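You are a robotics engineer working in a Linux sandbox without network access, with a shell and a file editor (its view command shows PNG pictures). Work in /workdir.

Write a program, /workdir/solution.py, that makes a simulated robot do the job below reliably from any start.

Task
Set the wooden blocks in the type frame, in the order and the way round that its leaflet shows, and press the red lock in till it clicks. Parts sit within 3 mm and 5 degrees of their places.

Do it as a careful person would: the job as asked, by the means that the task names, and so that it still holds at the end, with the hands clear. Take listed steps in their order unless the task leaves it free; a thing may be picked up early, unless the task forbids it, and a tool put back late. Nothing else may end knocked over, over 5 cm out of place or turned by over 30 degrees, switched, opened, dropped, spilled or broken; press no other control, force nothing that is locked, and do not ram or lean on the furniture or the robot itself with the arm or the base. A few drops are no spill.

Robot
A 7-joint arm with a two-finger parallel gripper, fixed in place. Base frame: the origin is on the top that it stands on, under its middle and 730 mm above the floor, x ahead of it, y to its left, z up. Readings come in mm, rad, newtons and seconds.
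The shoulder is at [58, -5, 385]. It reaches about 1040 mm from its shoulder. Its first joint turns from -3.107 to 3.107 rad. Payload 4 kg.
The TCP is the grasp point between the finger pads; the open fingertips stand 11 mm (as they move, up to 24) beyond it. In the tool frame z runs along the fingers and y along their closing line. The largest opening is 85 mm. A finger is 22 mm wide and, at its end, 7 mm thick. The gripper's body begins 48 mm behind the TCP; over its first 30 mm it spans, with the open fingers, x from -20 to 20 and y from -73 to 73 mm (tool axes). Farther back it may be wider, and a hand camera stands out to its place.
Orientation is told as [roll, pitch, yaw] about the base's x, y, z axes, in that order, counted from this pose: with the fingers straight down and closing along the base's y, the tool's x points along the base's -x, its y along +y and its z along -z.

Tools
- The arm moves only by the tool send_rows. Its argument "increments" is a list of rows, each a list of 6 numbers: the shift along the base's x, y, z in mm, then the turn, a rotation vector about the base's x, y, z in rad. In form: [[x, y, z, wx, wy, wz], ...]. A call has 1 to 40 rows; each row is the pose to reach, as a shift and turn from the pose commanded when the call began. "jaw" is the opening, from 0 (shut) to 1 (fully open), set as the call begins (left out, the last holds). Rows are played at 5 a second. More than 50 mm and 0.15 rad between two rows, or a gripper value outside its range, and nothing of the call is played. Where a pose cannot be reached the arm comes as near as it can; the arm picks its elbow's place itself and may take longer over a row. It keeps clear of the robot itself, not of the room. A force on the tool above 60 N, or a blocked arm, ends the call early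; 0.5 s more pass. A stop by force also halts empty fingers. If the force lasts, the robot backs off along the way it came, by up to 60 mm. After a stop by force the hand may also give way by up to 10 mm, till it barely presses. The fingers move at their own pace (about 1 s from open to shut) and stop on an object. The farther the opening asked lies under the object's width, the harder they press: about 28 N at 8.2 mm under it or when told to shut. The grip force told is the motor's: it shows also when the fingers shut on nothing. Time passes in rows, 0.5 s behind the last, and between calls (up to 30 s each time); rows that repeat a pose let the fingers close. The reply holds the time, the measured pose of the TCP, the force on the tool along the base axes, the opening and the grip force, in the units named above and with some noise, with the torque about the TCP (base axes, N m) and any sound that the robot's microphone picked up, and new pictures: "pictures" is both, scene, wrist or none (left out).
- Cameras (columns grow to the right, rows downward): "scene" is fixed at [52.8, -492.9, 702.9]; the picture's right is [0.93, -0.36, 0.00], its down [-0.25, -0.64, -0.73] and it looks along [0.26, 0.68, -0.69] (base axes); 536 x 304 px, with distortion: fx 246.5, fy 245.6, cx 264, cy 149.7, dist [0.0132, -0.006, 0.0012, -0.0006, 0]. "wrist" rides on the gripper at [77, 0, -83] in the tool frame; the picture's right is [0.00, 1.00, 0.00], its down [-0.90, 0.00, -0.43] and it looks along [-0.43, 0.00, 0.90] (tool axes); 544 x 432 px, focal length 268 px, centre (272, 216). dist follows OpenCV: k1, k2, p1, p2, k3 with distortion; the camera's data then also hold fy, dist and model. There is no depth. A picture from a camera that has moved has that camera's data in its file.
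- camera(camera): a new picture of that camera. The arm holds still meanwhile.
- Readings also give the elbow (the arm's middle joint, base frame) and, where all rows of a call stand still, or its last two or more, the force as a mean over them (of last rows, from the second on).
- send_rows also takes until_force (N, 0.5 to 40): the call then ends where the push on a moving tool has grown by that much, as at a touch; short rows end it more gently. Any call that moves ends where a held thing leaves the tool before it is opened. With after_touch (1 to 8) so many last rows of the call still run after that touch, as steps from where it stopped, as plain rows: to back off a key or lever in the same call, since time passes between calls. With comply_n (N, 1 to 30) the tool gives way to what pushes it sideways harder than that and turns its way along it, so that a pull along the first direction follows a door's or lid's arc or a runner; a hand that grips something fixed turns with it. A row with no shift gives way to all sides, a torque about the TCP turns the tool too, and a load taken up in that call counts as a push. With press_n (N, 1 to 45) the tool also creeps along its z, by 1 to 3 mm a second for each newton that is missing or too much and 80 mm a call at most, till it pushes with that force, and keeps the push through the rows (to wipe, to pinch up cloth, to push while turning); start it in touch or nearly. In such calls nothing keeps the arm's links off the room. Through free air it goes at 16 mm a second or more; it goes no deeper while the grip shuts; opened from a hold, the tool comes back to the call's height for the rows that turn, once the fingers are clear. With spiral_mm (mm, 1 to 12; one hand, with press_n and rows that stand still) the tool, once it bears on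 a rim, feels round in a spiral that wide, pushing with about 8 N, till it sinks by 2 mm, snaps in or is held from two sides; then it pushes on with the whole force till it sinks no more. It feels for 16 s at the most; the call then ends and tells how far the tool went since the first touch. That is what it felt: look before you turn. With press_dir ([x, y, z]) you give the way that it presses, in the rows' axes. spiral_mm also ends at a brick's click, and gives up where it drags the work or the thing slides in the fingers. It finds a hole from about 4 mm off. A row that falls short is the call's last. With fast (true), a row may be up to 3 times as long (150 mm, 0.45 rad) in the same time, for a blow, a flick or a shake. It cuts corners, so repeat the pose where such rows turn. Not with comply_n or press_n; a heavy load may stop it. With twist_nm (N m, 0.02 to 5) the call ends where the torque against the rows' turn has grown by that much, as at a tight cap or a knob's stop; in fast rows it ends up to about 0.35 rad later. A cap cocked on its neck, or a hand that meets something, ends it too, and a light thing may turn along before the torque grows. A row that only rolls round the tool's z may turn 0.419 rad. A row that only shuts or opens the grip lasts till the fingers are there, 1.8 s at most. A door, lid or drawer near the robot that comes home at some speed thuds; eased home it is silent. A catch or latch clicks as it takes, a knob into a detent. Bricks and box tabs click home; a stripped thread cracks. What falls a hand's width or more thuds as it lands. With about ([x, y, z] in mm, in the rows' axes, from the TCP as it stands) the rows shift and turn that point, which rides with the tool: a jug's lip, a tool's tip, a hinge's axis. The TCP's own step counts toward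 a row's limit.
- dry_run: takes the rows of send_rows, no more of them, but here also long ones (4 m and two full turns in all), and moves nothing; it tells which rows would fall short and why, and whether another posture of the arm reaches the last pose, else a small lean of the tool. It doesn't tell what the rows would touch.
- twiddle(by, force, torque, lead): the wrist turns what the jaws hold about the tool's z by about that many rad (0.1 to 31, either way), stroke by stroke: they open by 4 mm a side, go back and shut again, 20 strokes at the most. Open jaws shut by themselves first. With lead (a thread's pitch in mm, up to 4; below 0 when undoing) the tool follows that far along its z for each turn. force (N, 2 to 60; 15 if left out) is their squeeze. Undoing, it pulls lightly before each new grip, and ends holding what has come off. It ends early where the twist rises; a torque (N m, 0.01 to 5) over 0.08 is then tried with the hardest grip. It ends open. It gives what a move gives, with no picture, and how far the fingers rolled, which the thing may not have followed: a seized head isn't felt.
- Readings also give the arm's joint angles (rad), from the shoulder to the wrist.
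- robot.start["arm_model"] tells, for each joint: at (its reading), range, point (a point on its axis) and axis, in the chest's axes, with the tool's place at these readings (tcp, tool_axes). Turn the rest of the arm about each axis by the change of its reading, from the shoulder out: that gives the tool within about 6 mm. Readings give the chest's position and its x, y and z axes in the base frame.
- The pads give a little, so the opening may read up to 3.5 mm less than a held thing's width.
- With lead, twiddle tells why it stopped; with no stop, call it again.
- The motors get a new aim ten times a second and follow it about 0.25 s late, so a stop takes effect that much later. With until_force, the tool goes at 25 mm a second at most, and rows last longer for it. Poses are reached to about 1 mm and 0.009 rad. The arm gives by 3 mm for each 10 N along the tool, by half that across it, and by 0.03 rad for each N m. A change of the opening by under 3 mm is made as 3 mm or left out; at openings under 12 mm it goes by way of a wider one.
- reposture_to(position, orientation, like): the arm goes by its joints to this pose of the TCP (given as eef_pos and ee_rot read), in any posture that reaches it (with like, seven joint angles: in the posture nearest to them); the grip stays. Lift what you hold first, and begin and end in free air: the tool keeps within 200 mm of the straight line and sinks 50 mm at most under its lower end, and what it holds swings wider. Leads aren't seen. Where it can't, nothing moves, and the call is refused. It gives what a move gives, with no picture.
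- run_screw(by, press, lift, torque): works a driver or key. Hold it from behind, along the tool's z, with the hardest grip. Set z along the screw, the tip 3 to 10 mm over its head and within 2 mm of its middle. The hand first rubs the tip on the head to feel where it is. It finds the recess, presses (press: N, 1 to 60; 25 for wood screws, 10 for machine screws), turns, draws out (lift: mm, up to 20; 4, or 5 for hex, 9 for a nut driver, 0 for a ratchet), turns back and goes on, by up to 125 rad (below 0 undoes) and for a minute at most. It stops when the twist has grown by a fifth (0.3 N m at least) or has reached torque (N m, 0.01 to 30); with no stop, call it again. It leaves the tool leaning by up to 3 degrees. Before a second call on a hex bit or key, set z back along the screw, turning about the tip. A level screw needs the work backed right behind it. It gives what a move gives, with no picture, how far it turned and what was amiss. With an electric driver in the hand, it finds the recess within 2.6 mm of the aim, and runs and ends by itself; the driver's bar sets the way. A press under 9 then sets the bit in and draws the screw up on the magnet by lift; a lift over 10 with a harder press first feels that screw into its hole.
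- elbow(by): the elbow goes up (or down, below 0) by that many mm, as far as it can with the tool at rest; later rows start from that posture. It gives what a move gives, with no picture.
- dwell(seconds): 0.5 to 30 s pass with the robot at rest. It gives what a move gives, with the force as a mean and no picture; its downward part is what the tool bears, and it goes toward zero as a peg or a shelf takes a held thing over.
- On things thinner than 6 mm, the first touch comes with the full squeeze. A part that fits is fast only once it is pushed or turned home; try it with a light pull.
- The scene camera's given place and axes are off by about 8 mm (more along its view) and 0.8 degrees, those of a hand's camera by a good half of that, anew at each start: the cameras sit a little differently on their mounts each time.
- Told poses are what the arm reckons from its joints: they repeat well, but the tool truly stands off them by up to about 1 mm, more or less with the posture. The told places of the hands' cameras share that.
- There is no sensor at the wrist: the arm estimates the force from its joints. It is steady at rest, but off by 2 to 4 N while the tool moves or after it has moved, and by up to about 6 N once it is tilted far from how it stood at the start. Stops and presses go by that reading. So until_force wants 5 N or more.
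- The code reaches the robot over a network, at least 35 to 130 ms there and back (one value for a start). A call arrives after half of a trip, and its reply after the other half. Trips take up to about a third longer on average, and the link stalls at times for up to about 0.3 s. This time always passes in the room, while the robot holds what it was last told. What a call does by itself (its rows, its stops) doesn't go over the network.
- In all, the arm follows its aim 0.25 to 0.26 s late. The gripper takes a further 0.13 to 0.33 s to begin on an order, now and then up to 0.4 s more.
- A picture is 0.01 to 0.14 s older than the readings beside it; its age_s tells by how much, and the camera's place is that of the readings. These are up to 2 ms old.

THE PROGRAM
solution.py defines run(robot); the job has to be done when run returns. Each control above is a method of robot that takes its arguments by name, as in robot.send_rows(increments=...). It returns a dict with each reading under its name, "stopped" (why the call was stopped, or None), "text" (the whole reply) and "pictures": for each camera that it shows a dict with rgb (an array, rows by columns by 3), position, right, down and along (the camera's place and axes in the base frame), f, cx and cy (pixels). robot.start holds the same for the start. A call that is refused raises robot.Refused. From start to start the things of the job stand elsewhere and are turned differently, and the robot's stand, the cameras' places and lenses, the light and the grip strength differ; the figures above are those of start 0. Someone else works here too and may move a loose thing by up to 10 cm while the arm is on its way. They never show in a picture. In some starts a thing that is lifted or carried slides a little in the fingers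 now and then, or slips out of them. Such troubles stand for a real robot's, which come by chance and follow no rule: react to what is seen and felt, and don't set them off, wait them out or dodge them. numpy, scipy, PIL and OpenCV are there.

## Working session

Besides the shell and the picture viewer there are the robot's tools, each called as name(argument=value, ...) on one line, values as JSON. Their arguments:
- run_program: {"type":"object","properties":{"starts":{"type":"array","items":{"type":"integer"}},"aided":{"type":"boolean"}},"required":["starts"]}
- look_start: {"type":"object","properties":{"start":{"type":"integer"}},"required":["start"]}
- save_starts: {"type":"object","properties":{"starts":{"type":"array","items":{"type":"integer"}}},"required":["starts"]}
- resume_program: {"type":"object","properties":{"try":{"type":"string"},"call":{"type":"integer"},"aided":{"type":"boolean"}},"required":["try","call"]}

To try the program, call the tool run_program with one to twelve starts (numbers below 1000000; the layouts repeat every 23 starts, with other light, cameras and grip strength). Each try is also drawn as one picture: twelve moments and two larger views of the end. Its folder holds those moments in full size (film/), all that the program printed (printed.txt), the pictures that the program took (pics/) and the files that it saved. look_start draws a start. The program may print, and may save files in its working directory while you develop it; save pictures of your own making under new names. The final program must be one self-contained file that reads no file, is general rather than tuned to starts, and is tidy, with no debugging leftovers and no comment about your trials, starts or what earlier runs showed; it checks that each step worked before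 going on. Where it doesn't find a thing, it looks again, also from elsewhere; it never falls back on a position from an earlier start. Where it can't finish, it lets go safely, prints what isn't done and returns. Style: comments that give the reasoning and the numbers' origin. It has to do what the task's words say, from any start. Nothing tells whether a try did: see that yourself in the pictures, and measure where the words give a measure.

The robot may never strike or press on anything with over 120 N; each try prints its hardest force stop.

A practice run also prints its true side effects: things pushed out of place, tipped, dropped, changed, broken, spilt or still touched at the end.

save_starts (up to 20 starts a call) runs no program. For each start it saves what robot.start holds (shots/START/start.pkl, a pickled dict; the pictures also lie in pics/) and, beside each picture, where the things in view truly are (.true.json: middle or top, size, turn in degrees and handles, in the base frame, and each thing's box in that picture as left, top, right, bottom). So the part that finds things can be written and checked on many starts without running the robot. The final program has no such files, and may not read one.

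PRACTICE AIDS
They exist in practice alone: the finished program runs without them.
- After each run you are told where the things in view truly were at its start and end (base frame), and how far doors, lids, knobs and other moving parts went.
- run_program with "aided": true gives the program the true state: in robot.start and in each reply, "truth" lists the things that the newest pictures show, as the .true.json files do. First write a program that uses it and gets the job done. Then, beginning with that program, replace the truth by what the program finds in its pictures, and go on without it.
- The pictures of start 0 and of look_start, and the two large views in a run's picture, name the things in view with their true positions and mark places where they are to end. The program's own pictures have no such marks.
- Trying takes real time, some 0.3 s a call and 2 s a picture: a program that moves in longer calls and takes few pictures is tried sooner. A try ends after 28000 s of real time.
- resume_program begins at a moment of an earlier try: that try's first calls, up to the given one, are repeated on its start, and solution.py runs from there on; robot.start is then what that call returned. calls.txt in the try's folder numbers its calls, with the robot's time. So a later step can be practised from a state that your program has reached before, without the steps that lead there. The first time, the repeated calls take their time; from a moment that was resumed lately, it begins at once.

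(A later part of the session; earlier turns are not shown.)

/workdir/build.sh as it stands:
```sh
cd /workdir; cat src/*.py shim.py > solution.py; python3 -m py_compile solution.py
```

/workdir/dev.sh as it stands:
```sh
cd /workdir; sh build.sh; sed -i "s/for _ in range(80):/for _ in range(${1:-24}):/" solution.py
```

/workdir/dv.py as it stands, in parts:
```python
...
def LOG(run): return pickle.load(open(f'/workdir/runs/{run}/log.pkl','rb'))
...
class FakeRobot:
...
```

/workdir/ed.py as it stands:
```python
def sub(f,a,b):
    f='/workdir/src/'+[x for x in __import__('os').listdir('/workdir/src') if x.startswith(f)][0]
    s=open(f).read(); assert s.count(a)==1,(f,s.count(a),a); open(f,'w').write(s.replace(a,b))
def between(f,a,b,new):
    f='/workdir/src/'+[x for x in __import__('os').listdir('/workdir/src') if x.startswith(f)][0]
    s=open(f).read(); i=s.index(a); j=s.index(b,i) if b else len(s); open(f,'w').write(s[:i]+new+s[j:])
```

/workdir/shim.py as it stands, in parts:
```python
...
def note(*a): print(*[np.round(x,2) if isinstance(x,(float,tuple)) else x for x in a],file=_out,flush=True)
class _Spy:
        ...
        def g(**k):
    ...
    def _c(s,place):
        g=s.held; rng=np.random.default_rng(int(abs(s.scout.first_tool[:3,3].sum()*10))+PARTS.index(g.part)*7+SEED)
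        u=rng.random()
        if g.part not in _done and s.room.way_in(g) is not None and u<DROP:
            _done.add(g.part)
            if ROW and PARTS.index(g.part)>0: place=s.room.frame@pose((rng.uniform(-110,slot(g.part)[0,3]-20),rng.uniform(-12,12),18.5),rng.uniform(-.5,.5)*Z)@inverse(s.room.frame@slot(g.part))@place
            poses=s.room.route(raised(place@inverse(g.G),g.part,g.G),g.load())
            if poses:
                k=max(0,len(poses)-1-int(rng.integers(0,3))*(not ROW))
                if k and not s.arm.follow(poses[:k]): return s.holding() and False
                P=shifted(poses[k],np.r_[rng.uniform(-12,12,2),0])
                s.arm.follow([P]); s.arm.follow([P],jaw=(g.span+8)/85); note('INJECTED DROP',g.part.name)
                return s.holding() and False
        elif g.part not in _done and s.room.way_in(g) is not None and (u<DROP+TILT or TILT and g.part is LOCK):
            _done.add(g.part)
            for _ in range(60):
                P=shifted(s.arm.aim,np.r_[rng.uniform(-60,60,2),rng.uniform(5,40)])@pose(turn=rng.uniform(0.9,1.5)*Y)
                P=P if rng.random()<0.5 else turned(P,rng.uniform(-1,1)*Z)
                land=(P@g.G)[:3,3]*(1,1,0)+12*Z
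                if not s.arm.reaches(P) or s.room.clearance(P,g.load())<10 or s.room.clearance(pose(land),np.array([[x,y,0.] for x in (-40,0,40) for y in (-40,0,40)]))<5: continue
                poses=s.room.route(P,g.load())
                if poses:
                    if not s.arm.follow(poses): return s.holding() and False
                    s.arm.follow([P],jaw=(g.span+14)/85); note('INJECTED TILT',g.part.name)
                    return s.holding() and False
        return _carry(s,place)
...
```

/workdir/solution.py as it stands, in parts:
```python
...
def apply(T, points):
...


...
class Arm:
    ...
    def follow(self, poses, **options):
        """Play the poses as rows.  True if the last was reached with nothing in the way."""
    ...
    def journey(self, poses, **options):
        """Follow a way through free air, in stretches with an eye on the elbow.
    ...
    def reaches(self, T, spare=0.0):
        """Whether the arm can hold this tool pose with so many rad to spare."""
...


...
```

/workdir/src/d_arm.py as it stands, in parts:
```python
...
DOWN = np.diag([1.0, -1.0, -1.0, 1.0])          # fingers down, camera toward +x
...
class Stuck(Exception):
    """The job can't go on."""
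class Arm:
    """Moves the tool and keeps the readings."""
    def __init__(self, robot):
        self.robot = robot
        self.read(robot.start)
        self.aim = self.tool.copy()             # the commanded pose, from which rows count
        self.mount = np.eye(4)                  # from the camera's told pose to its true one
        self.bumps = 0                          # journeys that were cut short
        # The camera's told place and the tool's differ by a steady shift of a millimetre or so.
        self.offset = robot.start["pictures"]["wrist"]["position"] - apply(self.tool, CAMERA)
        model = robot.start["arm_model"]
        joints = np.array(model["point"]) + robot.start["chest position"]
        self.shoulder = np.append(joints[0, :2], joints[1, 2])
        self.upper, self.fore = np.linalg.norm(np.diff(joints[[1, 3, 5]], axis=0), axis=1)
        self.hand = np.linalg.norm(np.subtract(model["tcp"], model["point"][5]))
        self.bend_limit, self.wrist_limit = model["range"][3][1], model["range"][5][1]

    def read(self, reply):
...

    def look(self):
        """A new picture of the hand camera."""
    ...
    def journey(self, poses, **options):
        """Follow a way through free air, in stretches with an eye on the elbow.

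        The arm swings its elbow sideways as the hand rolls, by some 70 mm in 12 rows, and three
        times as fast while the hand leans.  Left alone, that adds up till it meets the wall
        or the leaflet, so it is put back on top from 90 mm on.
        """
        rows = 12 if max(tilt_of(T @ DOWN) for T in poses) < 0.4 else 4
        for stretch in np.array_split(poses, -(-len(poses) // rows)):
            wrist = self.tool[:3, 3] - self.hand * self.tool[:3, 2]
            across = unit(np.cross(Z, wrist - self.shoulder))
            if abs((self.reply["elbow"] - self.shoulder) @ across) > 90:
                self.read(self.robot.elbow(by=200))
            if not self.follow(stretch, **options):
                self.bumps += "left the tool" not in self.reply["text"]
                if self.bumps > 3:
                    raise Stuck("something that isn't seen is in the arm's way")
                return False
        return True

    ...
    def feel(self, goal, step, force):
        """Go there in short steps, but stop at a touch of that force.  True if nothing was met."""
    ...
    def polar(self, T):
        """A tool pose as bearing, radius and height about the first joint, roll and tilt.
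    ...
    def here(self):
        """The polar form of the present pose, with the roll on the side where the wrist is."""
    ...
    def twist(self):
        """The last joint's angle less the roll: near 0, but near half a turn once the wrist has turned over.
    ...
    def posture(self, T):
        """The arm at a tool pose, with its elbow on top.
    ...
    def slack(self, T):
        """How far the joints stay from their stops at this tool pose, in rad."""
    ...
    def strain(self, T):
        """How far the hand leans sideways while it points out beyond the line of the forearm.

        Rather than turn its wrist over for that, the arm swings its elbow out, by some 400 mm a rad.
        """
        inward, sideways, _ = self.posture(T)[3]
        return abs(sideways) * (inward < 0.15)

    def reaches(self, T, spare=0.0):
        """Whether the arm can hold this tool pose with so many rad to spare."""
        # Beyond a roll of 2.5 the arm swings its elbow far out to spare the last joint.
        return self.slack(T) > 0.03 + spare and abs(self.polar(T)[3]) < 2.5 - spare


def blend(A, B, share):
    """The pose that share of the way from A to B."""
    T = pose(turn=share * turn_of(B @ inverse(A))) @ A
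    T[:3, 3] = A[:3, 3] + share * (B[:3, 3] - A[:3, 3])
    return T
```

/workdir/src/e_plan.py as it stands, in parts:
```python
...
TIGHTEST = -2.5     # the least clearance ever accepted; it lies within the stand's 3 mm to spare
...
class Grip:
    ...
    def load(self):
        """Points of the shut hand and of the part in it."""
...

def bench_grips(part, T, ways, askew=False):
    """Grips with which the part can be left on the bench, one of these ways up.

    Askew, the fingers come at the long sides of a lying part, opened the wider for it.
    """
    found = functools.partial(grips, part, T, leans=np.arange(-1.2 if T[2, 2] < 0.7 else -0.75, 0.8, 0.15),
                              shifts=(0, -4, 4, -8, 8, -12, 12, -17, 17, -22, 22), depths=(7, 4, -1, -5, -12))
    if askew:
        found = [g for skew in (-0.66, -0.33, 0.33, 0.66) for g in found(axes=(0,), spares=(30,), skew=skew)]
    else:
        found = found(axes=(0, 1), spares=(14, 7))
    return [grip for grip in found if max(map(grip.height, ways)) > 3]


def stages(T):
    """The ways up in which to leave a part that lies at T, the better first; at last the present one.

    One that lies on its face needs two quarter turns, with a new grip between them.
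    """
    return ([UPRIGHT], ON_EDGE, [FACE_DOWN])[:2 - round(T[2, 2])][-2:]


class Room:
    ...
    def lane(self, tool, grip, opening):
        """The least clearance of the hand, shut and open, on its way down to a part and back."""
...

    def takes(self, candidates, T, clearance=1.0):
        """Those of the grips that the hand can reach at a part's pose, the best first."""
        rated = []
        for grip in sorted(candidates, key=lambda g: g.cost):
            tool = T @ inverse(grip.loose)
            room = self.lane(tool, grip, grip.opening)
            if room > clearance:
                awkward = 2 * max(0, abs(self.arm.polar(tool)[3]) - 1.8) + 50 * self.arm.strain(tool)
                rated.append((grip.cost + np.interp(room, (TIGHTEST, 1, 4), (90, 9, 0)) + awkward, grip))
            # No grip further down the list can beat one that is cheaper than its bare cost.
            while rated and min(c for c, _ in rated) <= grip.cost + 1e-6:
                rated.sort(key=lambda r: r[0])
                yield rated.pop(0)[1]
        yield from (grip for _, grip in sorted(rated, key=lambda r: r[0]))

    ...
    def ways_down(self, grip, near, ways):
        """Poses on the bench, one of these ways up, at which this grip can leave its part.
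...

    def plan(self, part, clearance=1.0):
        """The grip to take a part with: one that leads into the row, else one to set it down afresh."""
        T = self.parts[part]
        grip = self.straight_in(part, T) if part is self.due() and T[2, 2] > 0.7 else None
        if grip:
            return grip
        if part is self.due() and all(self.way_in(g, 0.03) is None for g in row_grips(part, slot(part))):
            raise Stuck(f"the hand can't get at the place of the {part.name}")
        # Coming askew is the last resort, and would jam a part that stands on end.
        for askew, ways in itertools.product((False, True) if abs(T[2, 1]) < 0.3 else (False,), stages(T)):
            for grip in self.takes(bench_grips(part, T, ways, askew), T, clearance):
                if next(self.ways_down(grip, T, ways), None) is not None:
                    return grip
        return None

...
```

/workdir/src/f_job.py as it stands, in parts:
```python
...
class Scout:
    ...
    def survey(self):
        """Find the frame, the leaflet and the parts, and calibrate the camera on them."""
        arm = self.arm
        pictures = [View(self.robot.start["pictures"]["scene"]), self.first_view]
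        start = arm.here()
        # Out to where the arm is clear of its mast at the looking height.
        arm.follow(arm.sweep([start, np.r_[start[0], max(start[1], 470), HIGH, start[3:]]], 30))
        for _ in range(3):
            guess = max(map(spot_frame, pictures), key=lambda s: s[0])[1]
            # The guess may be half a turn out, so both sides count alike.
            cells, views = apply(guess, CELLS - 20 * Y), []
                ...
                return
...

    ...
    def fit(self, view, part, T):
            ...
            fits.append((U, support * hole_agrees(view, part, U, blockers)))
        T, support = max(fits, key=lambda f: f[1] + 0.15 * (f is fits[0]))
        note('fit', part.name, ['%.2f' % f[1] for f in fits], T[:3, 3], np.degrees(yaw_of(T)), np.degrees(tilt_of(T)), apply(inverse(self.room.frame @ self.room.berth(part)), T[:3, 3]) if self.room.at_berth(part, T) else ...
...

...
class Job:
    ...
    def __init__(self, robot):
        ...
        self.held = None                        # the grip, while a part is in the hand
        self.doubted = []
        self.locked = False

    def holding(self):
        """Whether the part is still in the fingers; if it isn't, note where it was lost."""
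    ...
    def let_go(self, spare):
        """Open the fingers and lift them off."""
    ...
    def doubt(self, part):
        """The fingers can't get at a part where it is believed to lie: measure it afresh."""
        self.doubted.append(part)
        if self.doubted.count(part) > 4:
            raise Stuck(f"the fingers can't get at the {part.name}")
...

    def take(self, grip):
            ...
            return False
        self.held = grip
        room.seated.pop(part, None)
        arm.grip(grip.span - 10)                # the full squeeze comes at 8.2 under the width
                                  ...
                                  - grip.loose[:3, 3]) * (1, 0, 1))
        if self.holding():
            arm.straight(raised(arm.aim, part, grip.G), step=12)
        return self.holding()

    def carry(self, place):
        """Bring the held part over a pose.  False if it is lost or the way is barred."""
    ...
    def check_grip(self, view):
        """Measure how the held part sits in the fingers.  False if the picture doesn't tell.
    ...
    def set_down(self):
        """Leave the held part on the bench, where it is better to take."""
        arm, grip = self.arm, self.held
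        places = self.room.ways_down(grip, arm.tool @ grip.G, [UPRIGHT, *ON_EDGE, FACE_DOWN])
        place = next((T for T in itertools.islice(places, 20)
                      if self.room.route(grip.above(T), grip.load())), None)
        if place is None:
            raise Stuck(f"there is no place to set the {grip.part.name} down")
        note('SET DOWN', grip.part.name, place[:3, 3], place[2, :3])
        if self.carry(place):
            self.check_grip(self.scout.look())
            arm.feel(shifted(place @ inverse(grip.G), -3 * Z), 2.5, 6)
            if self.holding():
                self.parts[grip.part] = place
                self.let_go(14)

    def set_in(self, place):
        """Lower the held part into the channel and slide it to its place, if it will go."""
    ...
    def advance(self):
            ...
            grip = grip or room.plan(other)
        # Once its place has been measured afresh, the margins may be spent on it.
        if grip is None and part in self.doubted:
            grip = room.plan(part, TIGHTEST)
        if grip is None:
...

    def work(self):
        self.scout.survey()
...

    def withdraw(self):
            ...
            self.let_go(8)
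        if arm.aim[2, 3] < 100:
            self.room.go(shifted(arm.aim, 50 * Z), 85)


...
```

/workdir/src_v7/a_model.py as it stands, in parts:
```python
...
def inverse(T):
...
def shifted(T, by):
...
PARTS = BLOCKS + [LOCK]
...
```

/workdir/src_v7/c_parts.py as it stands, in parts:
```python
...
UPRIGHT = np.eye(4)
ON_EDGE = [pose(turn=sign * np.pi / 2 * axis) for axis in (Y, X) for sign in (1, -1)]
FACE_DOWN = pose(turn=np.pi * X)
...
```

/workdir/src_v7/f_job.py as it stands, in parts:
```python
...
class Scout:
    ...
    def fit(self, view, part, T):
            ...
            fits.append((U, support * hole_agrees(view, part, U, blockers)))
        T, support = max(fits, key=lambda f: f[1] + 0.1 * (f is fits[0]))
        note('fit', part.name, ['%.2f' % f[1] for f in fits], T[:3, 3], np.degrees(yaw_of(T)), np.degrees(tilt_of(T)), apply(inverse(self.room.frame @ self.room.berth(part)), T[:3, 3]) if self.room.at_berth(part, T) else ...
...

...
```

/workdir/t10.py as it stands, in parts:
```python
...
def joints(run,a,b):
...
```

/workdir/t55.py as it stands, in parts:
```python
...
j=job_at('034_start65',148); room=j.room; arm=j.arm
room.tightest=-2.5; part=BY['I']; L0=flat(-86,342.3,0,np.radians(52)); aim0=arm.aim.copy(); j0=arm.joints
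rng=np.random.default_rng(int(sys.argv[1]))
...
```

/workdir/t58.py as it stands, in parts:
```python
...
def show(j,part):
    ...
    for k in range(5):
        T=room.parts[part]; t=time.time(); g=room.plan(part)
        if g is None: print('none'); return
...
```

```bash
cd /workdir; tail -42 runs/037_start118/notes.txt | cut -c1-260
```

```text
fit lock ['0.85', '1.00', '0.00', '1.00'] [266.15 374.95  10.5 ] 88.64 0.0 
   FOUND lock
TAKE lock axis 1 cost 0.3 room 6.5 64 [-0.    0.   22.37]
   #179 t=311 5 {'jaw': 0.75} [265.9, 374.3, 74.8] F [0.0, 0.8, -1.3] w 63.9 ['hardest press of base, trunk or arm so far: 60 N']
   #180 camera
frame 0.98 [0.   0.96 0.  ] [ 0.    0.   -1.52]
fit leaf ['1.00'] [258.82 313.57  18.5 ] -179.83 0.0 [-0.7   0.74 -0.  ]
fit lock ['0.00', '0.00', '0.00', '0.94'] [265.37 376.57  12.  ] -105.86 90.0 
fit lock ['0.00', '0.00', '0.00', '0.94'] [265.37 376.57  12.  ] -101.67 90.0 
TAKE lock axis 1 cost 30.7 room 4.2 64 [-5.39 -0.   27.96]
   #181 t=314 3 {'jaw': 0.75} [266.4, 368.0, 76.5] F [-1.1, 0.4, -1.5] w 63.9 ['hardest press of base, trunk or arm so far: 60 N']
   #182 t=315 3 {'jaw': 0.75} [265.6, 361.8, 78.3] F [0.4, 1.3, -1.9] w 63.9 ['hardest press of base, trunk or arm so far: 60 N']
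   #183 camera
frame 0.55 [0. 0. 0.] [0. 0. 0.]
fit lock ['1.00', '0.70', '1.00', '0.00'] [265.53 375.5   12.  ] -25.63 90.0 
fit lock ['1.00', '0.70', '1.00', '0.00'] [265.54 375.51  12.  ] -84.8 90.0 
   #184 t=316 1  [265.1, 360.2, 60.9] F [-1.1, 1.3, -0.8] w 63.9 ['hardest press of base, trunk or arm so far: 60 N']
   #185 t=318 9 {'until_force': 8} [265.3, 360.6, 36.2] F [-1.6, 1.9, -0.7] w 63.9 ['hardest press of base, trunk or arm so far: 60 N']
   #186 t=320 1 {'jaw': 0.47} [265.3, 360.6, 36.3] F [-1.7, 1.8, 0.1] w 49.9 ['hardest press of base, trunk or arm so far: 60 N']
   #187 t=321 4  [265.2, 360.3, 78.2] F [-0.5, 0.8, -1.2] w 49.9 ['hardest press of base, trunk or arm so far: 60 N']
SET DOWN lock [259.92 414.31  10.5 ] [0. 0. 1.]
   #188 elbow t=323 [265.6, 360.9, 78.7] [387.1, 161.9, 593.8] ['out of reach, approached as far as the arm can: row 1', 'hardest press of base, trunk or arm so far: 60 N']
   #189 t=324 4  [262.4, 367.5, 76.9] F [-0.5, 1.2, -1.8] w 49.9 ['hardest press of base, trunk or arm so far: 60 N']
   #190 t=326 4  [258.9, 375.4, 75.2] F [-2.0, 1.4, -1.8] w 49.9 ['hardest press of base, trunk or arm so far: 60 N']
   #191 t=327 4  [254.8, 382.2, 73.7] F [-0.5, 0.7, -1.7] w 49.9 ['hardest press of base, trunk or arm so far: 60 N']
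   #192 t=328 4  [250.3, 389.9, 72.4] F [-0.2, 1.2, -1.4] w 49.9 ['hardest press of base, trunk or arm so far: 60 N']
   #193 t=330 4  [246.3, 396.5, 70.8] F [-0.2, 0.8, -2.5] w 49.9 ['hardest press of base, trunk or arm so far: 60 N']
   #194 elbow t=332 [246.6, 396.5, 71.0] [39.0, 333.1, 641.1] ['out of reach, approached as far as the arm can: row 1', 'hardest press of base, trunk or arm so far: 60 N']
   #195 t=333 4  [242.4, 404.1, 69.7] F [-0.9, 0.8, -0.8] w 49.9 ['hardest press of base, trunk or arm so far: 60 N']
   #196 elbow t=335 [242.5, 403.7, 69.9] [4.2, 342.0, 624.0] ['out of reach, approached as far as the arm can: row 1', 'hardest press of base, trunk or arm so far: 60 N']
   #197 t=337 3  [238.4, 408.9, 68.1] F [-0.9, 1.2, -1.0] w 49.9 ['hardest press of base, trunk or arm so far: 60 N']
   #198 t=338 3  [239.0, 409.2, 68.7] F [-1.1, 0.9, -1.2] w 49.9 ['out of reach, approached as far as the arm can: row 1 (row 1: joint 7 at its end (1 is at the shoulder); short by 2.0 mm and 0.052', 'hardest press of base, trunk or arm so far: 60 N']
SET DOWN lock [259.92 414.31  10.5 ] [0. 0. 1.]
   #199 elbow t=339 [239.2, 409.1, 68.8] [105.1, 358.0, 601.9] ['out of reach, approached as far as the arm can: row 1', 'hardest press of base, trunk or arm so far: 60 N']
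   #200 t=340 3  [236.4, 410.5, 69.3] F [-1.0, 1.3, -1.1] w 49.9 ['out of reach, approached as far as the arm can: row 2 (row 2: joint 7 at its end (1 is at the shoulder); short by 3.0 mm and 0.105', 'hardest press of base, trunk or arm so far: 60 N']
SET DOWN lock [259.92 414.31  10.5 ] [0. 0. 1.]
   #201 elbow t=341 [236.3, 410.5, 69.7] [102.1, 361.9, 596.2] ['out of reach, approached as far as the arm can: row 1', 'hardest press of base, trunk or arm so far: 60 N']
   #202 t=342 3  [236.8, 410.3, 69.8] F [-0.8, 2.1, -0.9] w 49.9 ['out of reach, approached as far as the arm can: row 1 (row 1: joint 7 at its end (1 is at the shoulder); short by 1.0 mm and 0.052', 'hardest press of base, trunk or arm so far: 60 N']
   #203 t=346 17 {'until_force': 6} [236.2, 410.3, 31.8] F [-0.3, 2.2, 0.1] w 49.9 ['hardest press of base, trunk or arm so far: 60 N', "stopped in row 17: the force on the tool changed by as much as was asked; the commanded pose now lies on the row's line, as
   #204 t=348 1 {'jaw': 0.68} [236.2, 410.5, 31.8] F [-0.4, 2.2, 0.1] w 58.0 ['hardest press of base, trunk or arm so far: 60 N']
   #205 t=349 2  [235.3, 410.0, 73.1] F [-2.1, 2.2, -1.9] w 58.0 ['hardest press of base, trunk or arm so far: 60 N']
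   #206 t=350 2 {'jaw': 1.0} [236.2, 411.0, 76.3] F [-1.0, 1.6, -1.8] w 85.2 ['out of reach, approached as far as the arm can: row 1 (row 1: joint 7 at its end (1 is at the shoulder); short by 22.0 mm and 0.0 ', 'hardest press of base, trunk or arm so far: 60 
```

```bash
cd /workdir; export OMP_NUM_THREADS=1; for s in 117 119 120 127 121; do echo == $s; grep -n "TAKE.*\(axis 0\|cost [1-9][0-9]\)\|SET DOWN\|LOST\|EXAMINE\|UNWOUND\|INJECTED\|blocked\|leant\|joint . at" runs/037_start$s/notes.txt | cut -c1-150; done
cat > t59.py <<'E'
from dv import *
import os
R=[]
for run in sorted(os.listdir('runs')):
    if run<'033' or not os.path.exists(f'runs/{run}/log.pkl'): continue
    L=LOG(run); arm=Arm(FakeRobot(L[0][2]))
    for n,k,r in L[1:]:
        if n=='camera' or 'eef_pos' not in r: continue
        arm.read(r); arm.aim=arm.tool
        i,s,_=arm.posture(arm.tool)[3]
        if abs(s)>0.15 and n=='send_rows' and k.get('until_force'): R.append((i,s,np.arctan2(s,max(abs(i),.15)),arm.twist(),arm.here()[3],arm.joints[6],run))
seen=set()
for r in sorted(R):
    key=(round(r[0],1),round(r[1],1),r[-1])
    if key not in seen and abs(r[1])>.25: seen.add(key); print('in %.2f side %.2f undo %.2f twist %.2f roll %.2f j7 %.2f'%r[:6],r[6])
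E
timeout 400 python3 t59.py
```

```text
== 117
113:INJECTED TILT N
114:LOST N
153:EXAMINE [ 288.64 -284.11   10.5 ] 3 N 0.62 [ 287.82 -287.92   12.51] [ 0.02 -0.02 -1.  ] -1.12
154:TAKE N axis 0 cost 14.3 room 6.0 54 [ 5.93  0.   17.77]
176:SET DOWN N [ 279.75 -314.32   25.  ] [0. 1. 0.]
191:TAKE N axis 0 cost 20.3 room 18.2 54 [ 0.59  0.   23.84]
225:SET DOWN N [ 279.75 -314.32   10.5 ] [0. 0. 1.]
330:INJECTED TILT R
331:LOST R
357:EXAMINE [ 720.37 -200.81   10.5 ] 3 R 0.58 [ 723.4  -204.     17.95] [-1.    0.    0.01] -0.66
358:TAKE R axis 1 cost 21.2 room 4.2 64 [-0.06  0.   26.09]
372:SET DOWN R [ 659.88 -154.64   10.5 ] [0. 0. 1.]
444:SET DOWN P [ 319.91 -114.36   10.5 ] [0. 0. 1.]
494:SET DOWN leaf [ 179.7  -374.24   10.5 ] [0. 0. 1.]
519:INJECTED DROP leaf
520:LOST leaf
561:EXAMINE [ 419.4  -263.87   10.5 ] 3 leaf 0.78 [ 427.86 -261.09   24.22] [0.01 0.67 0.74] -0.56
562:TAKE leaf axis 0 cost 7.8 room 4.9 58 [ 6.23  0.   19.98]
581:SET DOWN leaf [ 419.75 -314.44   10.5 ] [0. 0. 1.]
654:INJECTED DROP lock
655:LOST lock
669:TAKE lock axis 0 cost 15.2 room 3.4 38 [-7.85  0.   21.42]
687:SET DOWN lock [ 579.83 -214.57   25.  ] [0. 1. 0.]
700:TAKE lock axis 0 cost 20.3 room 5.1 38 [-0.59  0.   25.18]
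726:SET DOWN lock [ 579.83 -214.57   10.5 ] [0. 0. 1.]
== 119
124:TAKE I axis 0 cost 7.7 room 3.6 33 [-6.11 -0.   27.9 ]
137:SET DOWN I [ 314.61 -131.15   10.5 ] [0. 0. 1.]
160:SET DOWN I [328.07 165.87  10.5 ] [0. 0. 1.]
246:INJECTED TILT P
247:LOST P
281:EXAMINE [477.74  19.23  10.5 ] 3 P 0.65 [479.79  19.58  12.23] [ 0.01  0.   -1.  ] -0.64
282:TAKE P axis 0 cost 14.3 room 5.9 48 [ 5.93  0.   18.4 ]
302:SET DOWN P [483.99  10.66  25.  ] [0. 1. 0.]
306:LOST P
338:EXAMINE [557.37 -17.61  10.5 ] 3 P 0.58 [556.77 -16.05  11.5 ] [-0.02  0.01 -1.  ] -1.65
339:TAKE P axis 0 cost 14.3 room 5.9 48 [ 5.93 -0.   18.4 ]
357:SET DOWN P [554.73  -3.32  25.  ] [0. 1. 0.]
369:TAKE P axis 0 cost 23.3 room 18.1 48 [-2.98  0.   24.33]
381:SET DOWN P [554.73  -3.32  10.5 ] [0. 0. 1.]
409:LOST P
450:TAKE leaf axis 0 cost -2.1 room 3.7 58 [ 0.    0.   15.11]
461:SET DOWN leaf [470.07 -88.37  10.5 ] [0. 0. 1.]
463:LOST leaf
474:TAKE leaf axis 0 cost -2.1 room 3.7 58 [ 0.    0.   15.11]
485:SET DOWN leaf [470.07 -88.37  10.5 ] [0. 0. 1.]
546:INJECTED TILT lock
547:LOST lock
562:TAKE lock axis 0 cost 15.2 room 6.6 38 [-7.85  0.   21.42]
573:SET DOWN lock [582.5  223.02  25.  ] [0. 1. 0.]
581:   #329 t=568 4  [570.8, 233.3, 74.5] F [0.1, 1.9, -0.7] w 23.9 ['out of reach, approached as far as the arm can: row 4 (row 4: joint 7 at its end
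582:SET DOWN lock [582.5  223.02  25.  ] [0. 1. 0.]
615:   #362 t=613 3  [558.4, 144.4, 85.3] F [-1.3, 1.0, -0.1] w 23.9 ['out of reach, approached as far as the arm can: row 1 (row 1: joint 7 at its en
616:SET DOWN lock [568.59 123.99  25.  ] [0. 1. 0.]
619:LOST lock
635:TAKE lock axis 1 cost 20.8 room 8.2 64 [-1.98  0.   24.3 ]
648:LOST lock
659:TAKE lock axis 1 cost 20.8 room 8.2 64 [-1.98  0.   24.3 ]
670:SET DOWN lock [639.2  166.57  10.5 ] [0. 0. 1.]
693:UNWOUND [-0.318, 0.503, -0.009, 2.389, -0.005, 0.25, -1.984]
702:TAKE lock axis 1 cost 18.3 room 3.7 64 [-0.07  0.   21.98]
715:SET DOWN lock [639.2  166.57  12.  ] [1. 0. 0.]
725:TAKE lock axis 1 cost 20.8 room 8.2 64 [-1.98  0.   24.3 ]
738:SET DOWN lock [639.2  166.57  10.5 ] [0. 0. 1.]
== 120
42:TAKE drop axis 0 cost -1.2 room 6.6 41 [ 0.    0.   19.74]
54:SET DOWN drop [624.9  251.49  10.5 ] [0. 0. 1.]
158:TAKE I axis 1 cost 18.4 room 5.2 64 [ 0.67  0.   26.33]
202:SET DOWN R [596.83 110.02  10.5 ] [0. 0. 1.]
284:SET DOWN leaf [271.41 208.52  10.5 ] [0. 0. 1.]
308:INJECTED DROP leaf
309:LOST leaf
354:EXAMINE [423.22 210.17  10.5 ] 3 leaf 0.82 [423.5  202.82  24.33] [-0.    0.24  0.97] 8.02
412:INJECTED DROP lock
413:LOST lock
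423:TAKE lock axis 1 cost 22.3 room 5.2 64 [ 6.84  0.   15.6 ]
434:TAKE lock axis 1 cost 20.8 room 8.2 64 [-1.98 -0.   24.3 ]
446:SET DOWN lock [554.12 293.81  10.5 ] [0. 0. 1.]
== 127
107:INJECTED DROP N
108:LOST N
151:EXAMINE [422.44 117.85  10.5 ] 3 N 0.82 [420.83 112.27  23.81] [ 0.   -0.22  0.98] 8.01
152:TAKE N axis 1 cost 10.4 room 2.7 64 [ 1.91  0.   26.5 ]
269:SET DOWN P [ 405.19 -123.54   10.5 ] [0. 0. 1.]
272:LOST P
300:INJECTED DROP P
301:LOST P
337:EXAMINE [447.58  75.5   10.5 ] 3 P 0.64 [456.61  65.2   28.83] [0.3  0.96 0.  ] -0.08
338:TAKE P axis 0 cost 20.3 room 14.2 48 [-0.59  0.   24.47]
359:LOST P
399:EXAMINE [507.94  84.3   10.5 ] 3 P 0.67 [508.9   82.52  12.48] [ 0.01 -0.01 -1.  ] -0.53
400:TAKE P axis 0 cost 14.3 room 5.9 48 [ 5.93 -0.   18.4 ]
422:SET DOWN P [518.44  74.38  25.  ] [0. 1. 0.]
438:TAKE P axis 0 cost 20.3 room 18.1 48 [ 0.59 -0.   24.47]
468:SET DOWN P [518.44  74.38  10.5 ] [0. 0. 1.]
517:TAKE leaf axis 0 cost -2.1 room 3.7 58 [ 0.    0.   15.11]
528:SET DOWN leaf [377.12 244.17  10.5 ] [0. 0. 1.]
586:   #309 t=564 12  [461.0, 10.4, 100.1] F [0.6, 0.8, 0.9] w 49.9 ['the forearm leant on something, up to 19 N', 'stopped in row 12: the arm was blo
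587:   #310 elbow t=568 [461.1, 11.1, 99.3] [320.0, 293.0, 537.9] ['the forearm leant on something, up to 18 N']
593:LOST lock
603:TAKE lock axis 1 cost 30.7 room 4.2 64 [-5.39  0.   27.96]
616:SET DOWN lock [504.29  60.25  10.5 ] [0. 0. 1.]
== 121
44:TAKE drop axis 0 cost -1.2 room 6.6 41 [ 0.    0.   19.74]
58:SET DOWN drop [164.9  469.92  10.5 ] [0. 0. 1.]
105:INJECTED DROP T
106:LOST T
147:EXAMINE [292.64 264.5   10.5 ] 3 T 0.86 [283.99 263.62  25.73] [-0.08 -0.31  0.95] 6.9
148:TAKE T axis 1 cost 11.9 room 4.8 64 [ 4.83  0.   24.76]
286:TAKE P axis 0 cost 10.8 room 6.6 48 [ 5.77  0.   21.97]
304:SET DOWN P [344.72  89.83  10.5 ] [0. 0. 1.]
402:INJECTED TILT lock
403:LOST lock
in -0.67 side 0.55 undo 0.69 twist 0.37 roll 0.51 j7 0.88 037_start118
in -0.54 side -0.61 undo -0.84 twist 0.20 roll -0.63 j7 -0.44 037_start127
in -0.45 side 0.38 undo 0.70 twist -0.14 roll -2.44 j7 -2.57 036_start92
in -0.44 side 0.39 undo 0.73 twist 0.11 roll -2.41 j7 -2.30 036_start92
in -0.24 side -0.77 undo -1.27 twist 0.18 roll -0.84 j7 -0.66 037_start115
in -0.20 side 0.44 undo 1.15 twist 2.66 roll -1.95 j7 0.71 034_start92
in -0.20 side 0.86 undo 1.35 twist -0.02 roll 0.77 j7 0.74 036_start92
in 0.02 side 0.40 undo 1.22 twist 2.41 roll -1.58 j7 0.83 033_start42
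in 0.03 side -0.69 undo -1.36 twist 1.13 roll 1.86 j7 2.99 037_start118
in 0.04 side 0.40 undo 1.21 twist 1.05 roll 1.59 j7 2.63 034_start88
in 0.05 side 0.40 undo 1.21 twist 1.09 roll 1.59 j7 2.68 033_start19
in 0.15 side 0.35 undo 1.16 twist 1.83 roll -1.13 j7 0.69 034_start92
in 0.20 side -0.42 undo -1.12 twist -1.19 roll 0.87 j7 -0.32 037_start121
in 0.21 side 0.49 undo 1.17 twist 1.03 roll 1.54 j7 2.57 033_start19
in 0.22 side 0.73 undo 1.28 twist 1.46 roll -2.08 j7 -0.61 037_start117
in 0.23 side 0.49 undo 1.14 twist 1.03 roll 1.55 j7 2.58 034_start88
in 0.24 side 0.43 undo 1.07 twist 2.07 roll -1.56 j7 0.51 036_start111
in 0.24 side 0.43 undo 1.07 twist 1.95 roll -1.56 j7 0.39 036_start65
in 0.25 side -0.68 undo -1.22 twist 0.05 roll -1.27 j7 -1.22 034_start92
in 0.27 side 0.50 undo 1.08 twist 1.68 roll -1.60 j7 0.08 033_start42
in 0.31 side 0.73 undo 1.17 twist 1.28 roll 1.21 j7 2.49 037_start117
in 0.34 side 0.56 undo 1.02 twist 1.72 roll -1.59 j7 0.13 036_start111
in 0.38 side -0.66 undo -1.05 twist -1.22 roll -1.44 j7 -2.66 037_start117
in 0.39 side 0.31 undo 0.67 twist 1.19 roll -1.07 j7 0.12 033_start65
in 0.39 side 0.56 undo 0.96 twist 1.58 roll -1.60 j7 -0.02 036_start65
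in 0.41 side -0.68 undo -1.03 twist 2.06 roll -1.24 j7 0.81 037_start119
in 0.45 side 0.65 undo 0.96 twist 1.00 roll 1.45 j7 2.45 037_start127
in 0.46 side -0.41 undo -0.73 twist -1.17 roll 1.24 j7 0.07 037_start116
in 0.47 side -0.41 undo -0.72 twist -0.86 roll 1.24 j7 0.38 034_start93
in 0.47 side -0.72 undo -0.99 twist -1.18 roll 1.79 j7 0.61 037_start120
in 0.47 side 0.68 undo 0.96 twist 0.68 roll 1.31 j7 1.99 037_start119
in 0.47 side 0.67 undo 0.95 twist 1.35 roll -1.65 j7 -0.31 037_start127
in 0.49 side 0.38 undo 0.66 twist 1.23 roll -1.15 j7 0.07 037_start115
in 0.49 side 0.37 undo 0.65 twist 0.67 roll -1.15 j7 -0.47 036_start92
in 0.51 side -0.37 undo -0.63 twist -1.21 roll 1.13 j7 -0.08 034_start92
in 0.62 side 0.68 undo 0.84 twist 0.62 roll 1.32 j7 1.94 037_start117
in 0.63 side 0.54 undo 0.71 twist 0.95 roll 1.79 j7 2.74 037_start117
in 0.64 side -0.65 undo -0.79 twist 2.36 roll -1.54 j7 0.82 037_start119
in 0.68 side 0.37 undo 0.49 twist 0.40 roll 0.43 j7 0.83 034_start97
in 0.70 side -0.60 undo -0.71 twist -0.70 roll 1.37 j7 0.68 037_start127
in 0.72 side -0.63 undo -0.72 twist -0.29 roll 1.26 j7 0.98 037_start119
in 0.76 side 0.31 undo 0.39 twist 0.45 roll -0.96 j7 -0.51 037_start117
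in 0.79 side 0.29 undo 0.35 twist 0.63 roll -0.75 j7 -0.12 037_start115
in 0.85 side -0.52 undo -0.55 twist -0.47 roll 1.16 j7 0.68 037_start117
in 0.88 side 0.32 undo 0.35 twist 0.33 roll 2.39 j7 2.72 037_start115
in 0.91 side -0.27 undo -0.29 twist -0.55 roll 0.63 j7 0.09 036_start92
in 0.93 side -0.37 undo -0.38 twist -0.30 roll 0.81 j7 0.51 037_start119
in 0.93 side -0.31 undo -0.33 twist -0.34 roll 0.70 j7 0.36 037_start119
in 0.94 side 0.31 undo 0.31 twist 0.39 roll -0.25 j7 0.14 037_start127
```

```bash
cd /workdir; export OMP_NUM_THREADS=1; python3 - <<'E'
from ed import *
sub('f','''f[1] + 0.15 * (f is fits[0]))''','''f[1] + 0.1 * (f is fits[0]))''')
sub('d','''                self.bumps += "left the tool" not in self.reply["text"]''','''                self.bumps += bool(self.reply["stopped"]) and "left the tool" not in self.reply["text"]''')
sub('d','''# journeys that were cut short''','''# journeys that ended in a touch''')
between('d','''        # Beyond a roll of 2.5''','''

def blend''','''        inward, sideways, _ = self.posture(T)[3]
        roll = self.polar(T)[3]
        # The forearm twists to lean the hand sideways, and the last joint has to undo that.
        last = roll + np.arctan2(sideways, inward) * (inward >= 0.15)
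        # Beyond a roll of 2.5 the arm swings its elbow far out to spare that joint.
        return self.slack(T) > 0.03 + spare and abs(roll) < 2.5 - spare and abs(last) < 2.8 - spare
''')
between('e','''    def takes(self''','''            # No grip further down''','''    def takes(self, candidates, T, daring=False):
        """Those of the grips that the hand can reach at a part's pose, the best first.

        When daring, it may spend the margins round things and swing the elbow out.
        """
        rated = []
        for grip in sorted(candidates, key=lambda g: g.cost):
            tool = T @ inverse(grip.loose)
            strain = self.arm.strain(tool)
            room = self.lane(tool, grip, grip.opening) if daring or strain < 0.2 else -np.inf
            if room > (TIGHTEST if daring else 1.0):
                awkward = 2 * max(0, abs(self.arm.polar(tool)[3]) - 1.8) + 50 * strain
                rated.append((grip.cost + np.interp(room, (TIGHTEST, 1, 4), (90, 9, 0)) + awkward, grip))
''')
sub('e','''    def plan(self, part, clearance=1.0):''','''    def plan(self, part, daring=False):''')
between('e','''        # Coming askew is the last resort''','''                if next(self.ways_down''','''        askew = daring and abs(T[2, 1]) < 0.3   # a part that stands on end would jam
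        for ways in stages(T):
            for grip in self.takes(bench_grips(part, T, ways, askew), T, daring):
''')
between('e','''def bench_grips(''','''def stages(''','''def bench_grips(part, T, ways, askew=False):
    """Grips with which the part can be left on the bench, one of these ways up.

    In a tight corner the fingers may also come askew at the long sides, opened the wider for it.
    """
    any_way = functools.partial(grips, part, T, depths=(7, 4, -1, -5, -12),
                                leans=np.arange(-1.2 if T[2, 2] < 0.7 else -0.75, 0.8, 0.15),
                                shifts=(0, -4, 4, -8, 8, -12, 12, -17, 17, -22, 22))
    found = any_way(axes=(0, 1), spares=(14, 7))
    for skew in (-0.66, -0.33, 0.33, 0.66) if askew else ():
        found += any_way(axes=(0,), spares=(30,), skew=skew)
    return [grip for grip in found if max(map(grip.height, ways)) > 3]


''')
between('f','''        places = self.room.ways_down(''','''    def set_in(''','''        places = self.room.ways_down(grip, arm.tool @ grip.G, [UPRIGHT, *ON_EDGE, FACE_DOWN])
        for place in itertools.islice(places, 20):
            note('SET DOWN', grip.part.name, place[:3, 3], place[2, :3])
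            if self.carry(place):
                self.check_grip(self.scout.look())
                arm.feel(shifted(place @ inverse(grip.G), -3 * Z), 2.5, 6)
                if self.holding():
                    self.parts[grip.part] = place
                    self.let_go(14)
            if not self.held:
                return
        raise Stuck(f"there is no free way to set the {grip.part.name} down")

''')
between('f','''        for _ in range(3):
            if self.holding():
                self.set_down()''','''    def work(''','''        if self.holding():
            self.set_down()

''')
sub('f','''        # Once its place has been measured afresh, the margins may be spent on it.
        if grip is None and part in self.doubted:
            grip = room.plan(part, TIGHTEST)''','''        # Risks are taken only with a part whose place has been measured afresh.
        if grip is None and self.doubts[part]:
            grip = room.plan(part, daring=True)''')
sub('f','''        self.doubted = []
''','''        self.doubts = dict.fromkeys(PARTS, 0)   # how often in a row each part couldn't be taken
''')
sub('f','''        self.doubted.append(part)
        if self.doubted.count(part) > 4:''','''        self.doubts[part] += 1
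        if self.doubts[part] > 4:''')
sub('f','''        self.held = grip
''','''        self.held, self.doubts[part] = grip, 0
''')
sub('f','''        if arm.aim[2, 3] < 100:
''','''        if arm.aim[2, 3] < 100:
            arm.bumps = 0
''')
E
sed -i 's/room.tightest=-2.5; //; s/g=room.plan(part)/g=room.plan(part,True)/' t55.py;  timeout 550 python3 t55.py 1 3 | cut -c1-200;  timeout 500 python3 t58.py
```

```text
-- [0. 0. 0.] plan 9s
lane 1.4 skew 0.66 lean 0.30 [-12.16   0.    32.51] self 2.2 [  2.32 261.89  79.97   0.63  -0.18   0.24]
 in (30, [(-105, 350, 166, 22), (-111, 327, 154, 21), (-116, 305, 142, 22), (-120, 282, 130, 21), (-122, 260, 118, 30), (-122, 239, 106, 16), (-121, 217, 94, 10), (-118, 197, 82, 2)]) 0s
 place [-18.24 327.88  10.5 ] 0.002388417213130169 [  1.79 357.79  37.97  -0.22   0.07   0.29]
 out (26, [(-136, 182, 79, 2), (-162, 194, 117, 6), (-123, 265, 191, 26), (-110, 282, 209, 37), (-110, 282, 209, 42), (-40, 330, 152, 50), (1, 352, 94, 52)]) 2s
-- [-10.43   1.36   0.  ] plan 8s
lane 1.8 skew 0.66 lean 0.30 [-12.16   0.    32.51] self 2.2 [  2.32 262.1   79.97   0.63  -0.18   0.24]
 in (30, [(-105, 350, 166, 24), (-111, 327, 154, 22), (-116, 305, 142, 23), (-120, 282, 130, 22), (-122, 260, 118, 31), (-122, 239, 106, 16), (-121, 217, 94, 10), (-119, 197, 82, 3)]) 0s
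 place [-18.24 327.88  10.5 ] 0.002388417213130169 [  1.79 357.79  37.97  -0.22   0.07   0.29]
 out (26, [(-137, 182, 79, 2), (-162, 194, 117, 6), (-123, 265, 191, 27), (-110, 282, 209, 38), (-110, 282, 209, 43), (-40, 330, 152, 52), (1, 352, 94, 53)]) 2s
-- [2.35 0.04 0.  ] plan 8s
lane 0.3 skew 0.66 lean 0.30 [-12.16  -0.    32.51] self 2.2 [  2.32 261.91  79.97   0.62  -0.17   0.24]
 in (30, [(-105, 350, 166, 23), (-111, 327, 154, 21), (-116, 305, 142, 22), (-120, 282, 130, 21), (-122, 260, 118, 29), (-122, 238, 106, 16), (-121, 217, 94, 10), (-119, 196, 82, 3)]) 0s
 place [-18.24 327.88  10.5 ] 0.002388417213130169 [  1.79 357.79  37.97  -0.22   0.07   0.29]
 out (26, [(-137, 182, 79, 2), (-162, 194, 117, 5), (-123, 265, 191, 26), (-110, 282, 209, 36), (-110, 282, 209, 42), (-40, 330, 152, 51), (1, 352, 94, 52)]) 2s
[409.77 -17.98  25.  ] [ 0.  1. -0.] -> cost 23 ax 0 [ -0.05 348.08  44.13   0.05   0.02  -0.3 ] strain 0.02 3s
    down [ -0.07 349.07  44.13   2.43   0.2    0.23] 1s
[406.41 -24.16  25.  ] [0. 1. 0.] -> cost 20 ax 0 [ -0.1  360.82  43.02  -0.68   0.47   0.58] strain 0.00 1s
    down [ -0.02 346.56  28.1   -1.55  -0.82  -0.01] 0s
[406.41 -24.16  10.5 ] [0. 0. 1.] -> cost 0 ax 1 [ -0.07 347.36  32.87   0.07   0.     0.  ] strain 0.00 0s
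in
[423.9  -17.51  10.5 ] [ 0.  0. -1.] -> cost 15 ax 0 [ -0.03 371.55  31.52   0.63  -0.44   0.61] strain 0.00 3s
    down [  0.03 360.81  33.86  -1.6   -0.82   0.02] 1s
[420.55 -10.02  25.  ] [0. 1. 0.] -> cost 20 ax 0 [ -0.08 361.71  43.02   1.65   0.75   0.06] strain 0.00 1s
    down [  0.01 373.39  28.1    0.78  -0.58   0.58] 0s
[420.55 -10.02  10.5 ] [0. 0. 1.] -> cost 0 ax 1 [ -0.03 360.79  32.87  -0.76   0.     0.  ] strain 0.00 0s
in
```

```bash
cd /workdir; export OMP_NUM_THREADS=1; grep -l "leant on" runs/*/notes.txt runs/*/calls.txt 2>/dev/null | head -30; ls shots | tr '\n' ' '; ls shots/0 shots/0/pics; python3 - <<'E'
import json,glob
for f in glob.glob('/workdir/shots/12/pics/*scene.true.json'):
    d=json.load(open(f)); print(str(d)[:900])
E
grep -l "way_in\|\.plan(" t*.py | tr '\n' ' '
```

```text
runs/034_start92/notes.txt
runs/037_start115/notes.txt
runs/037_start118/notes.txt
runs/037_start127/notes.txt
0 1 10 11 19 2 3 4 42 5 6 65 7 8 9 shots/0:
pics
start.pkl

shots/0/pics:
000_scene.json
000_scene.png
000_scene.true.json
000_wrist.json
000_wrist.png
000_wrist.true.json
t14.py t15.py t36.py t37.py t40.py t55.py t58.py t7.py 
```

```bash
cd /workdir; python3 - <<'E'
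s=open('shim.py').read()
s=s.replace("if not s.arm.reaches(P) or s.room","if not s.arm.reaches(P) or s.arm.strain(P)>0.1 or abs(apply(inverse(s.room.frame),land)[1])>130 or s.room").replace("if not s.arm.follow(poses): return","if not s.arm.journey(poses): return").replace("if k and not s.arm.follow(poses[:k])","if k and not s.arm.journey(poses[:k])")
open('shim.py','w').write(s)
E
sh dev.sh 60; grep -n "^DROP" solution.py; cp -r src src_v8
```

```text
1991:DROP=0; TILT=0; SEED=2; LOCKOFF=0; ROW=0
```

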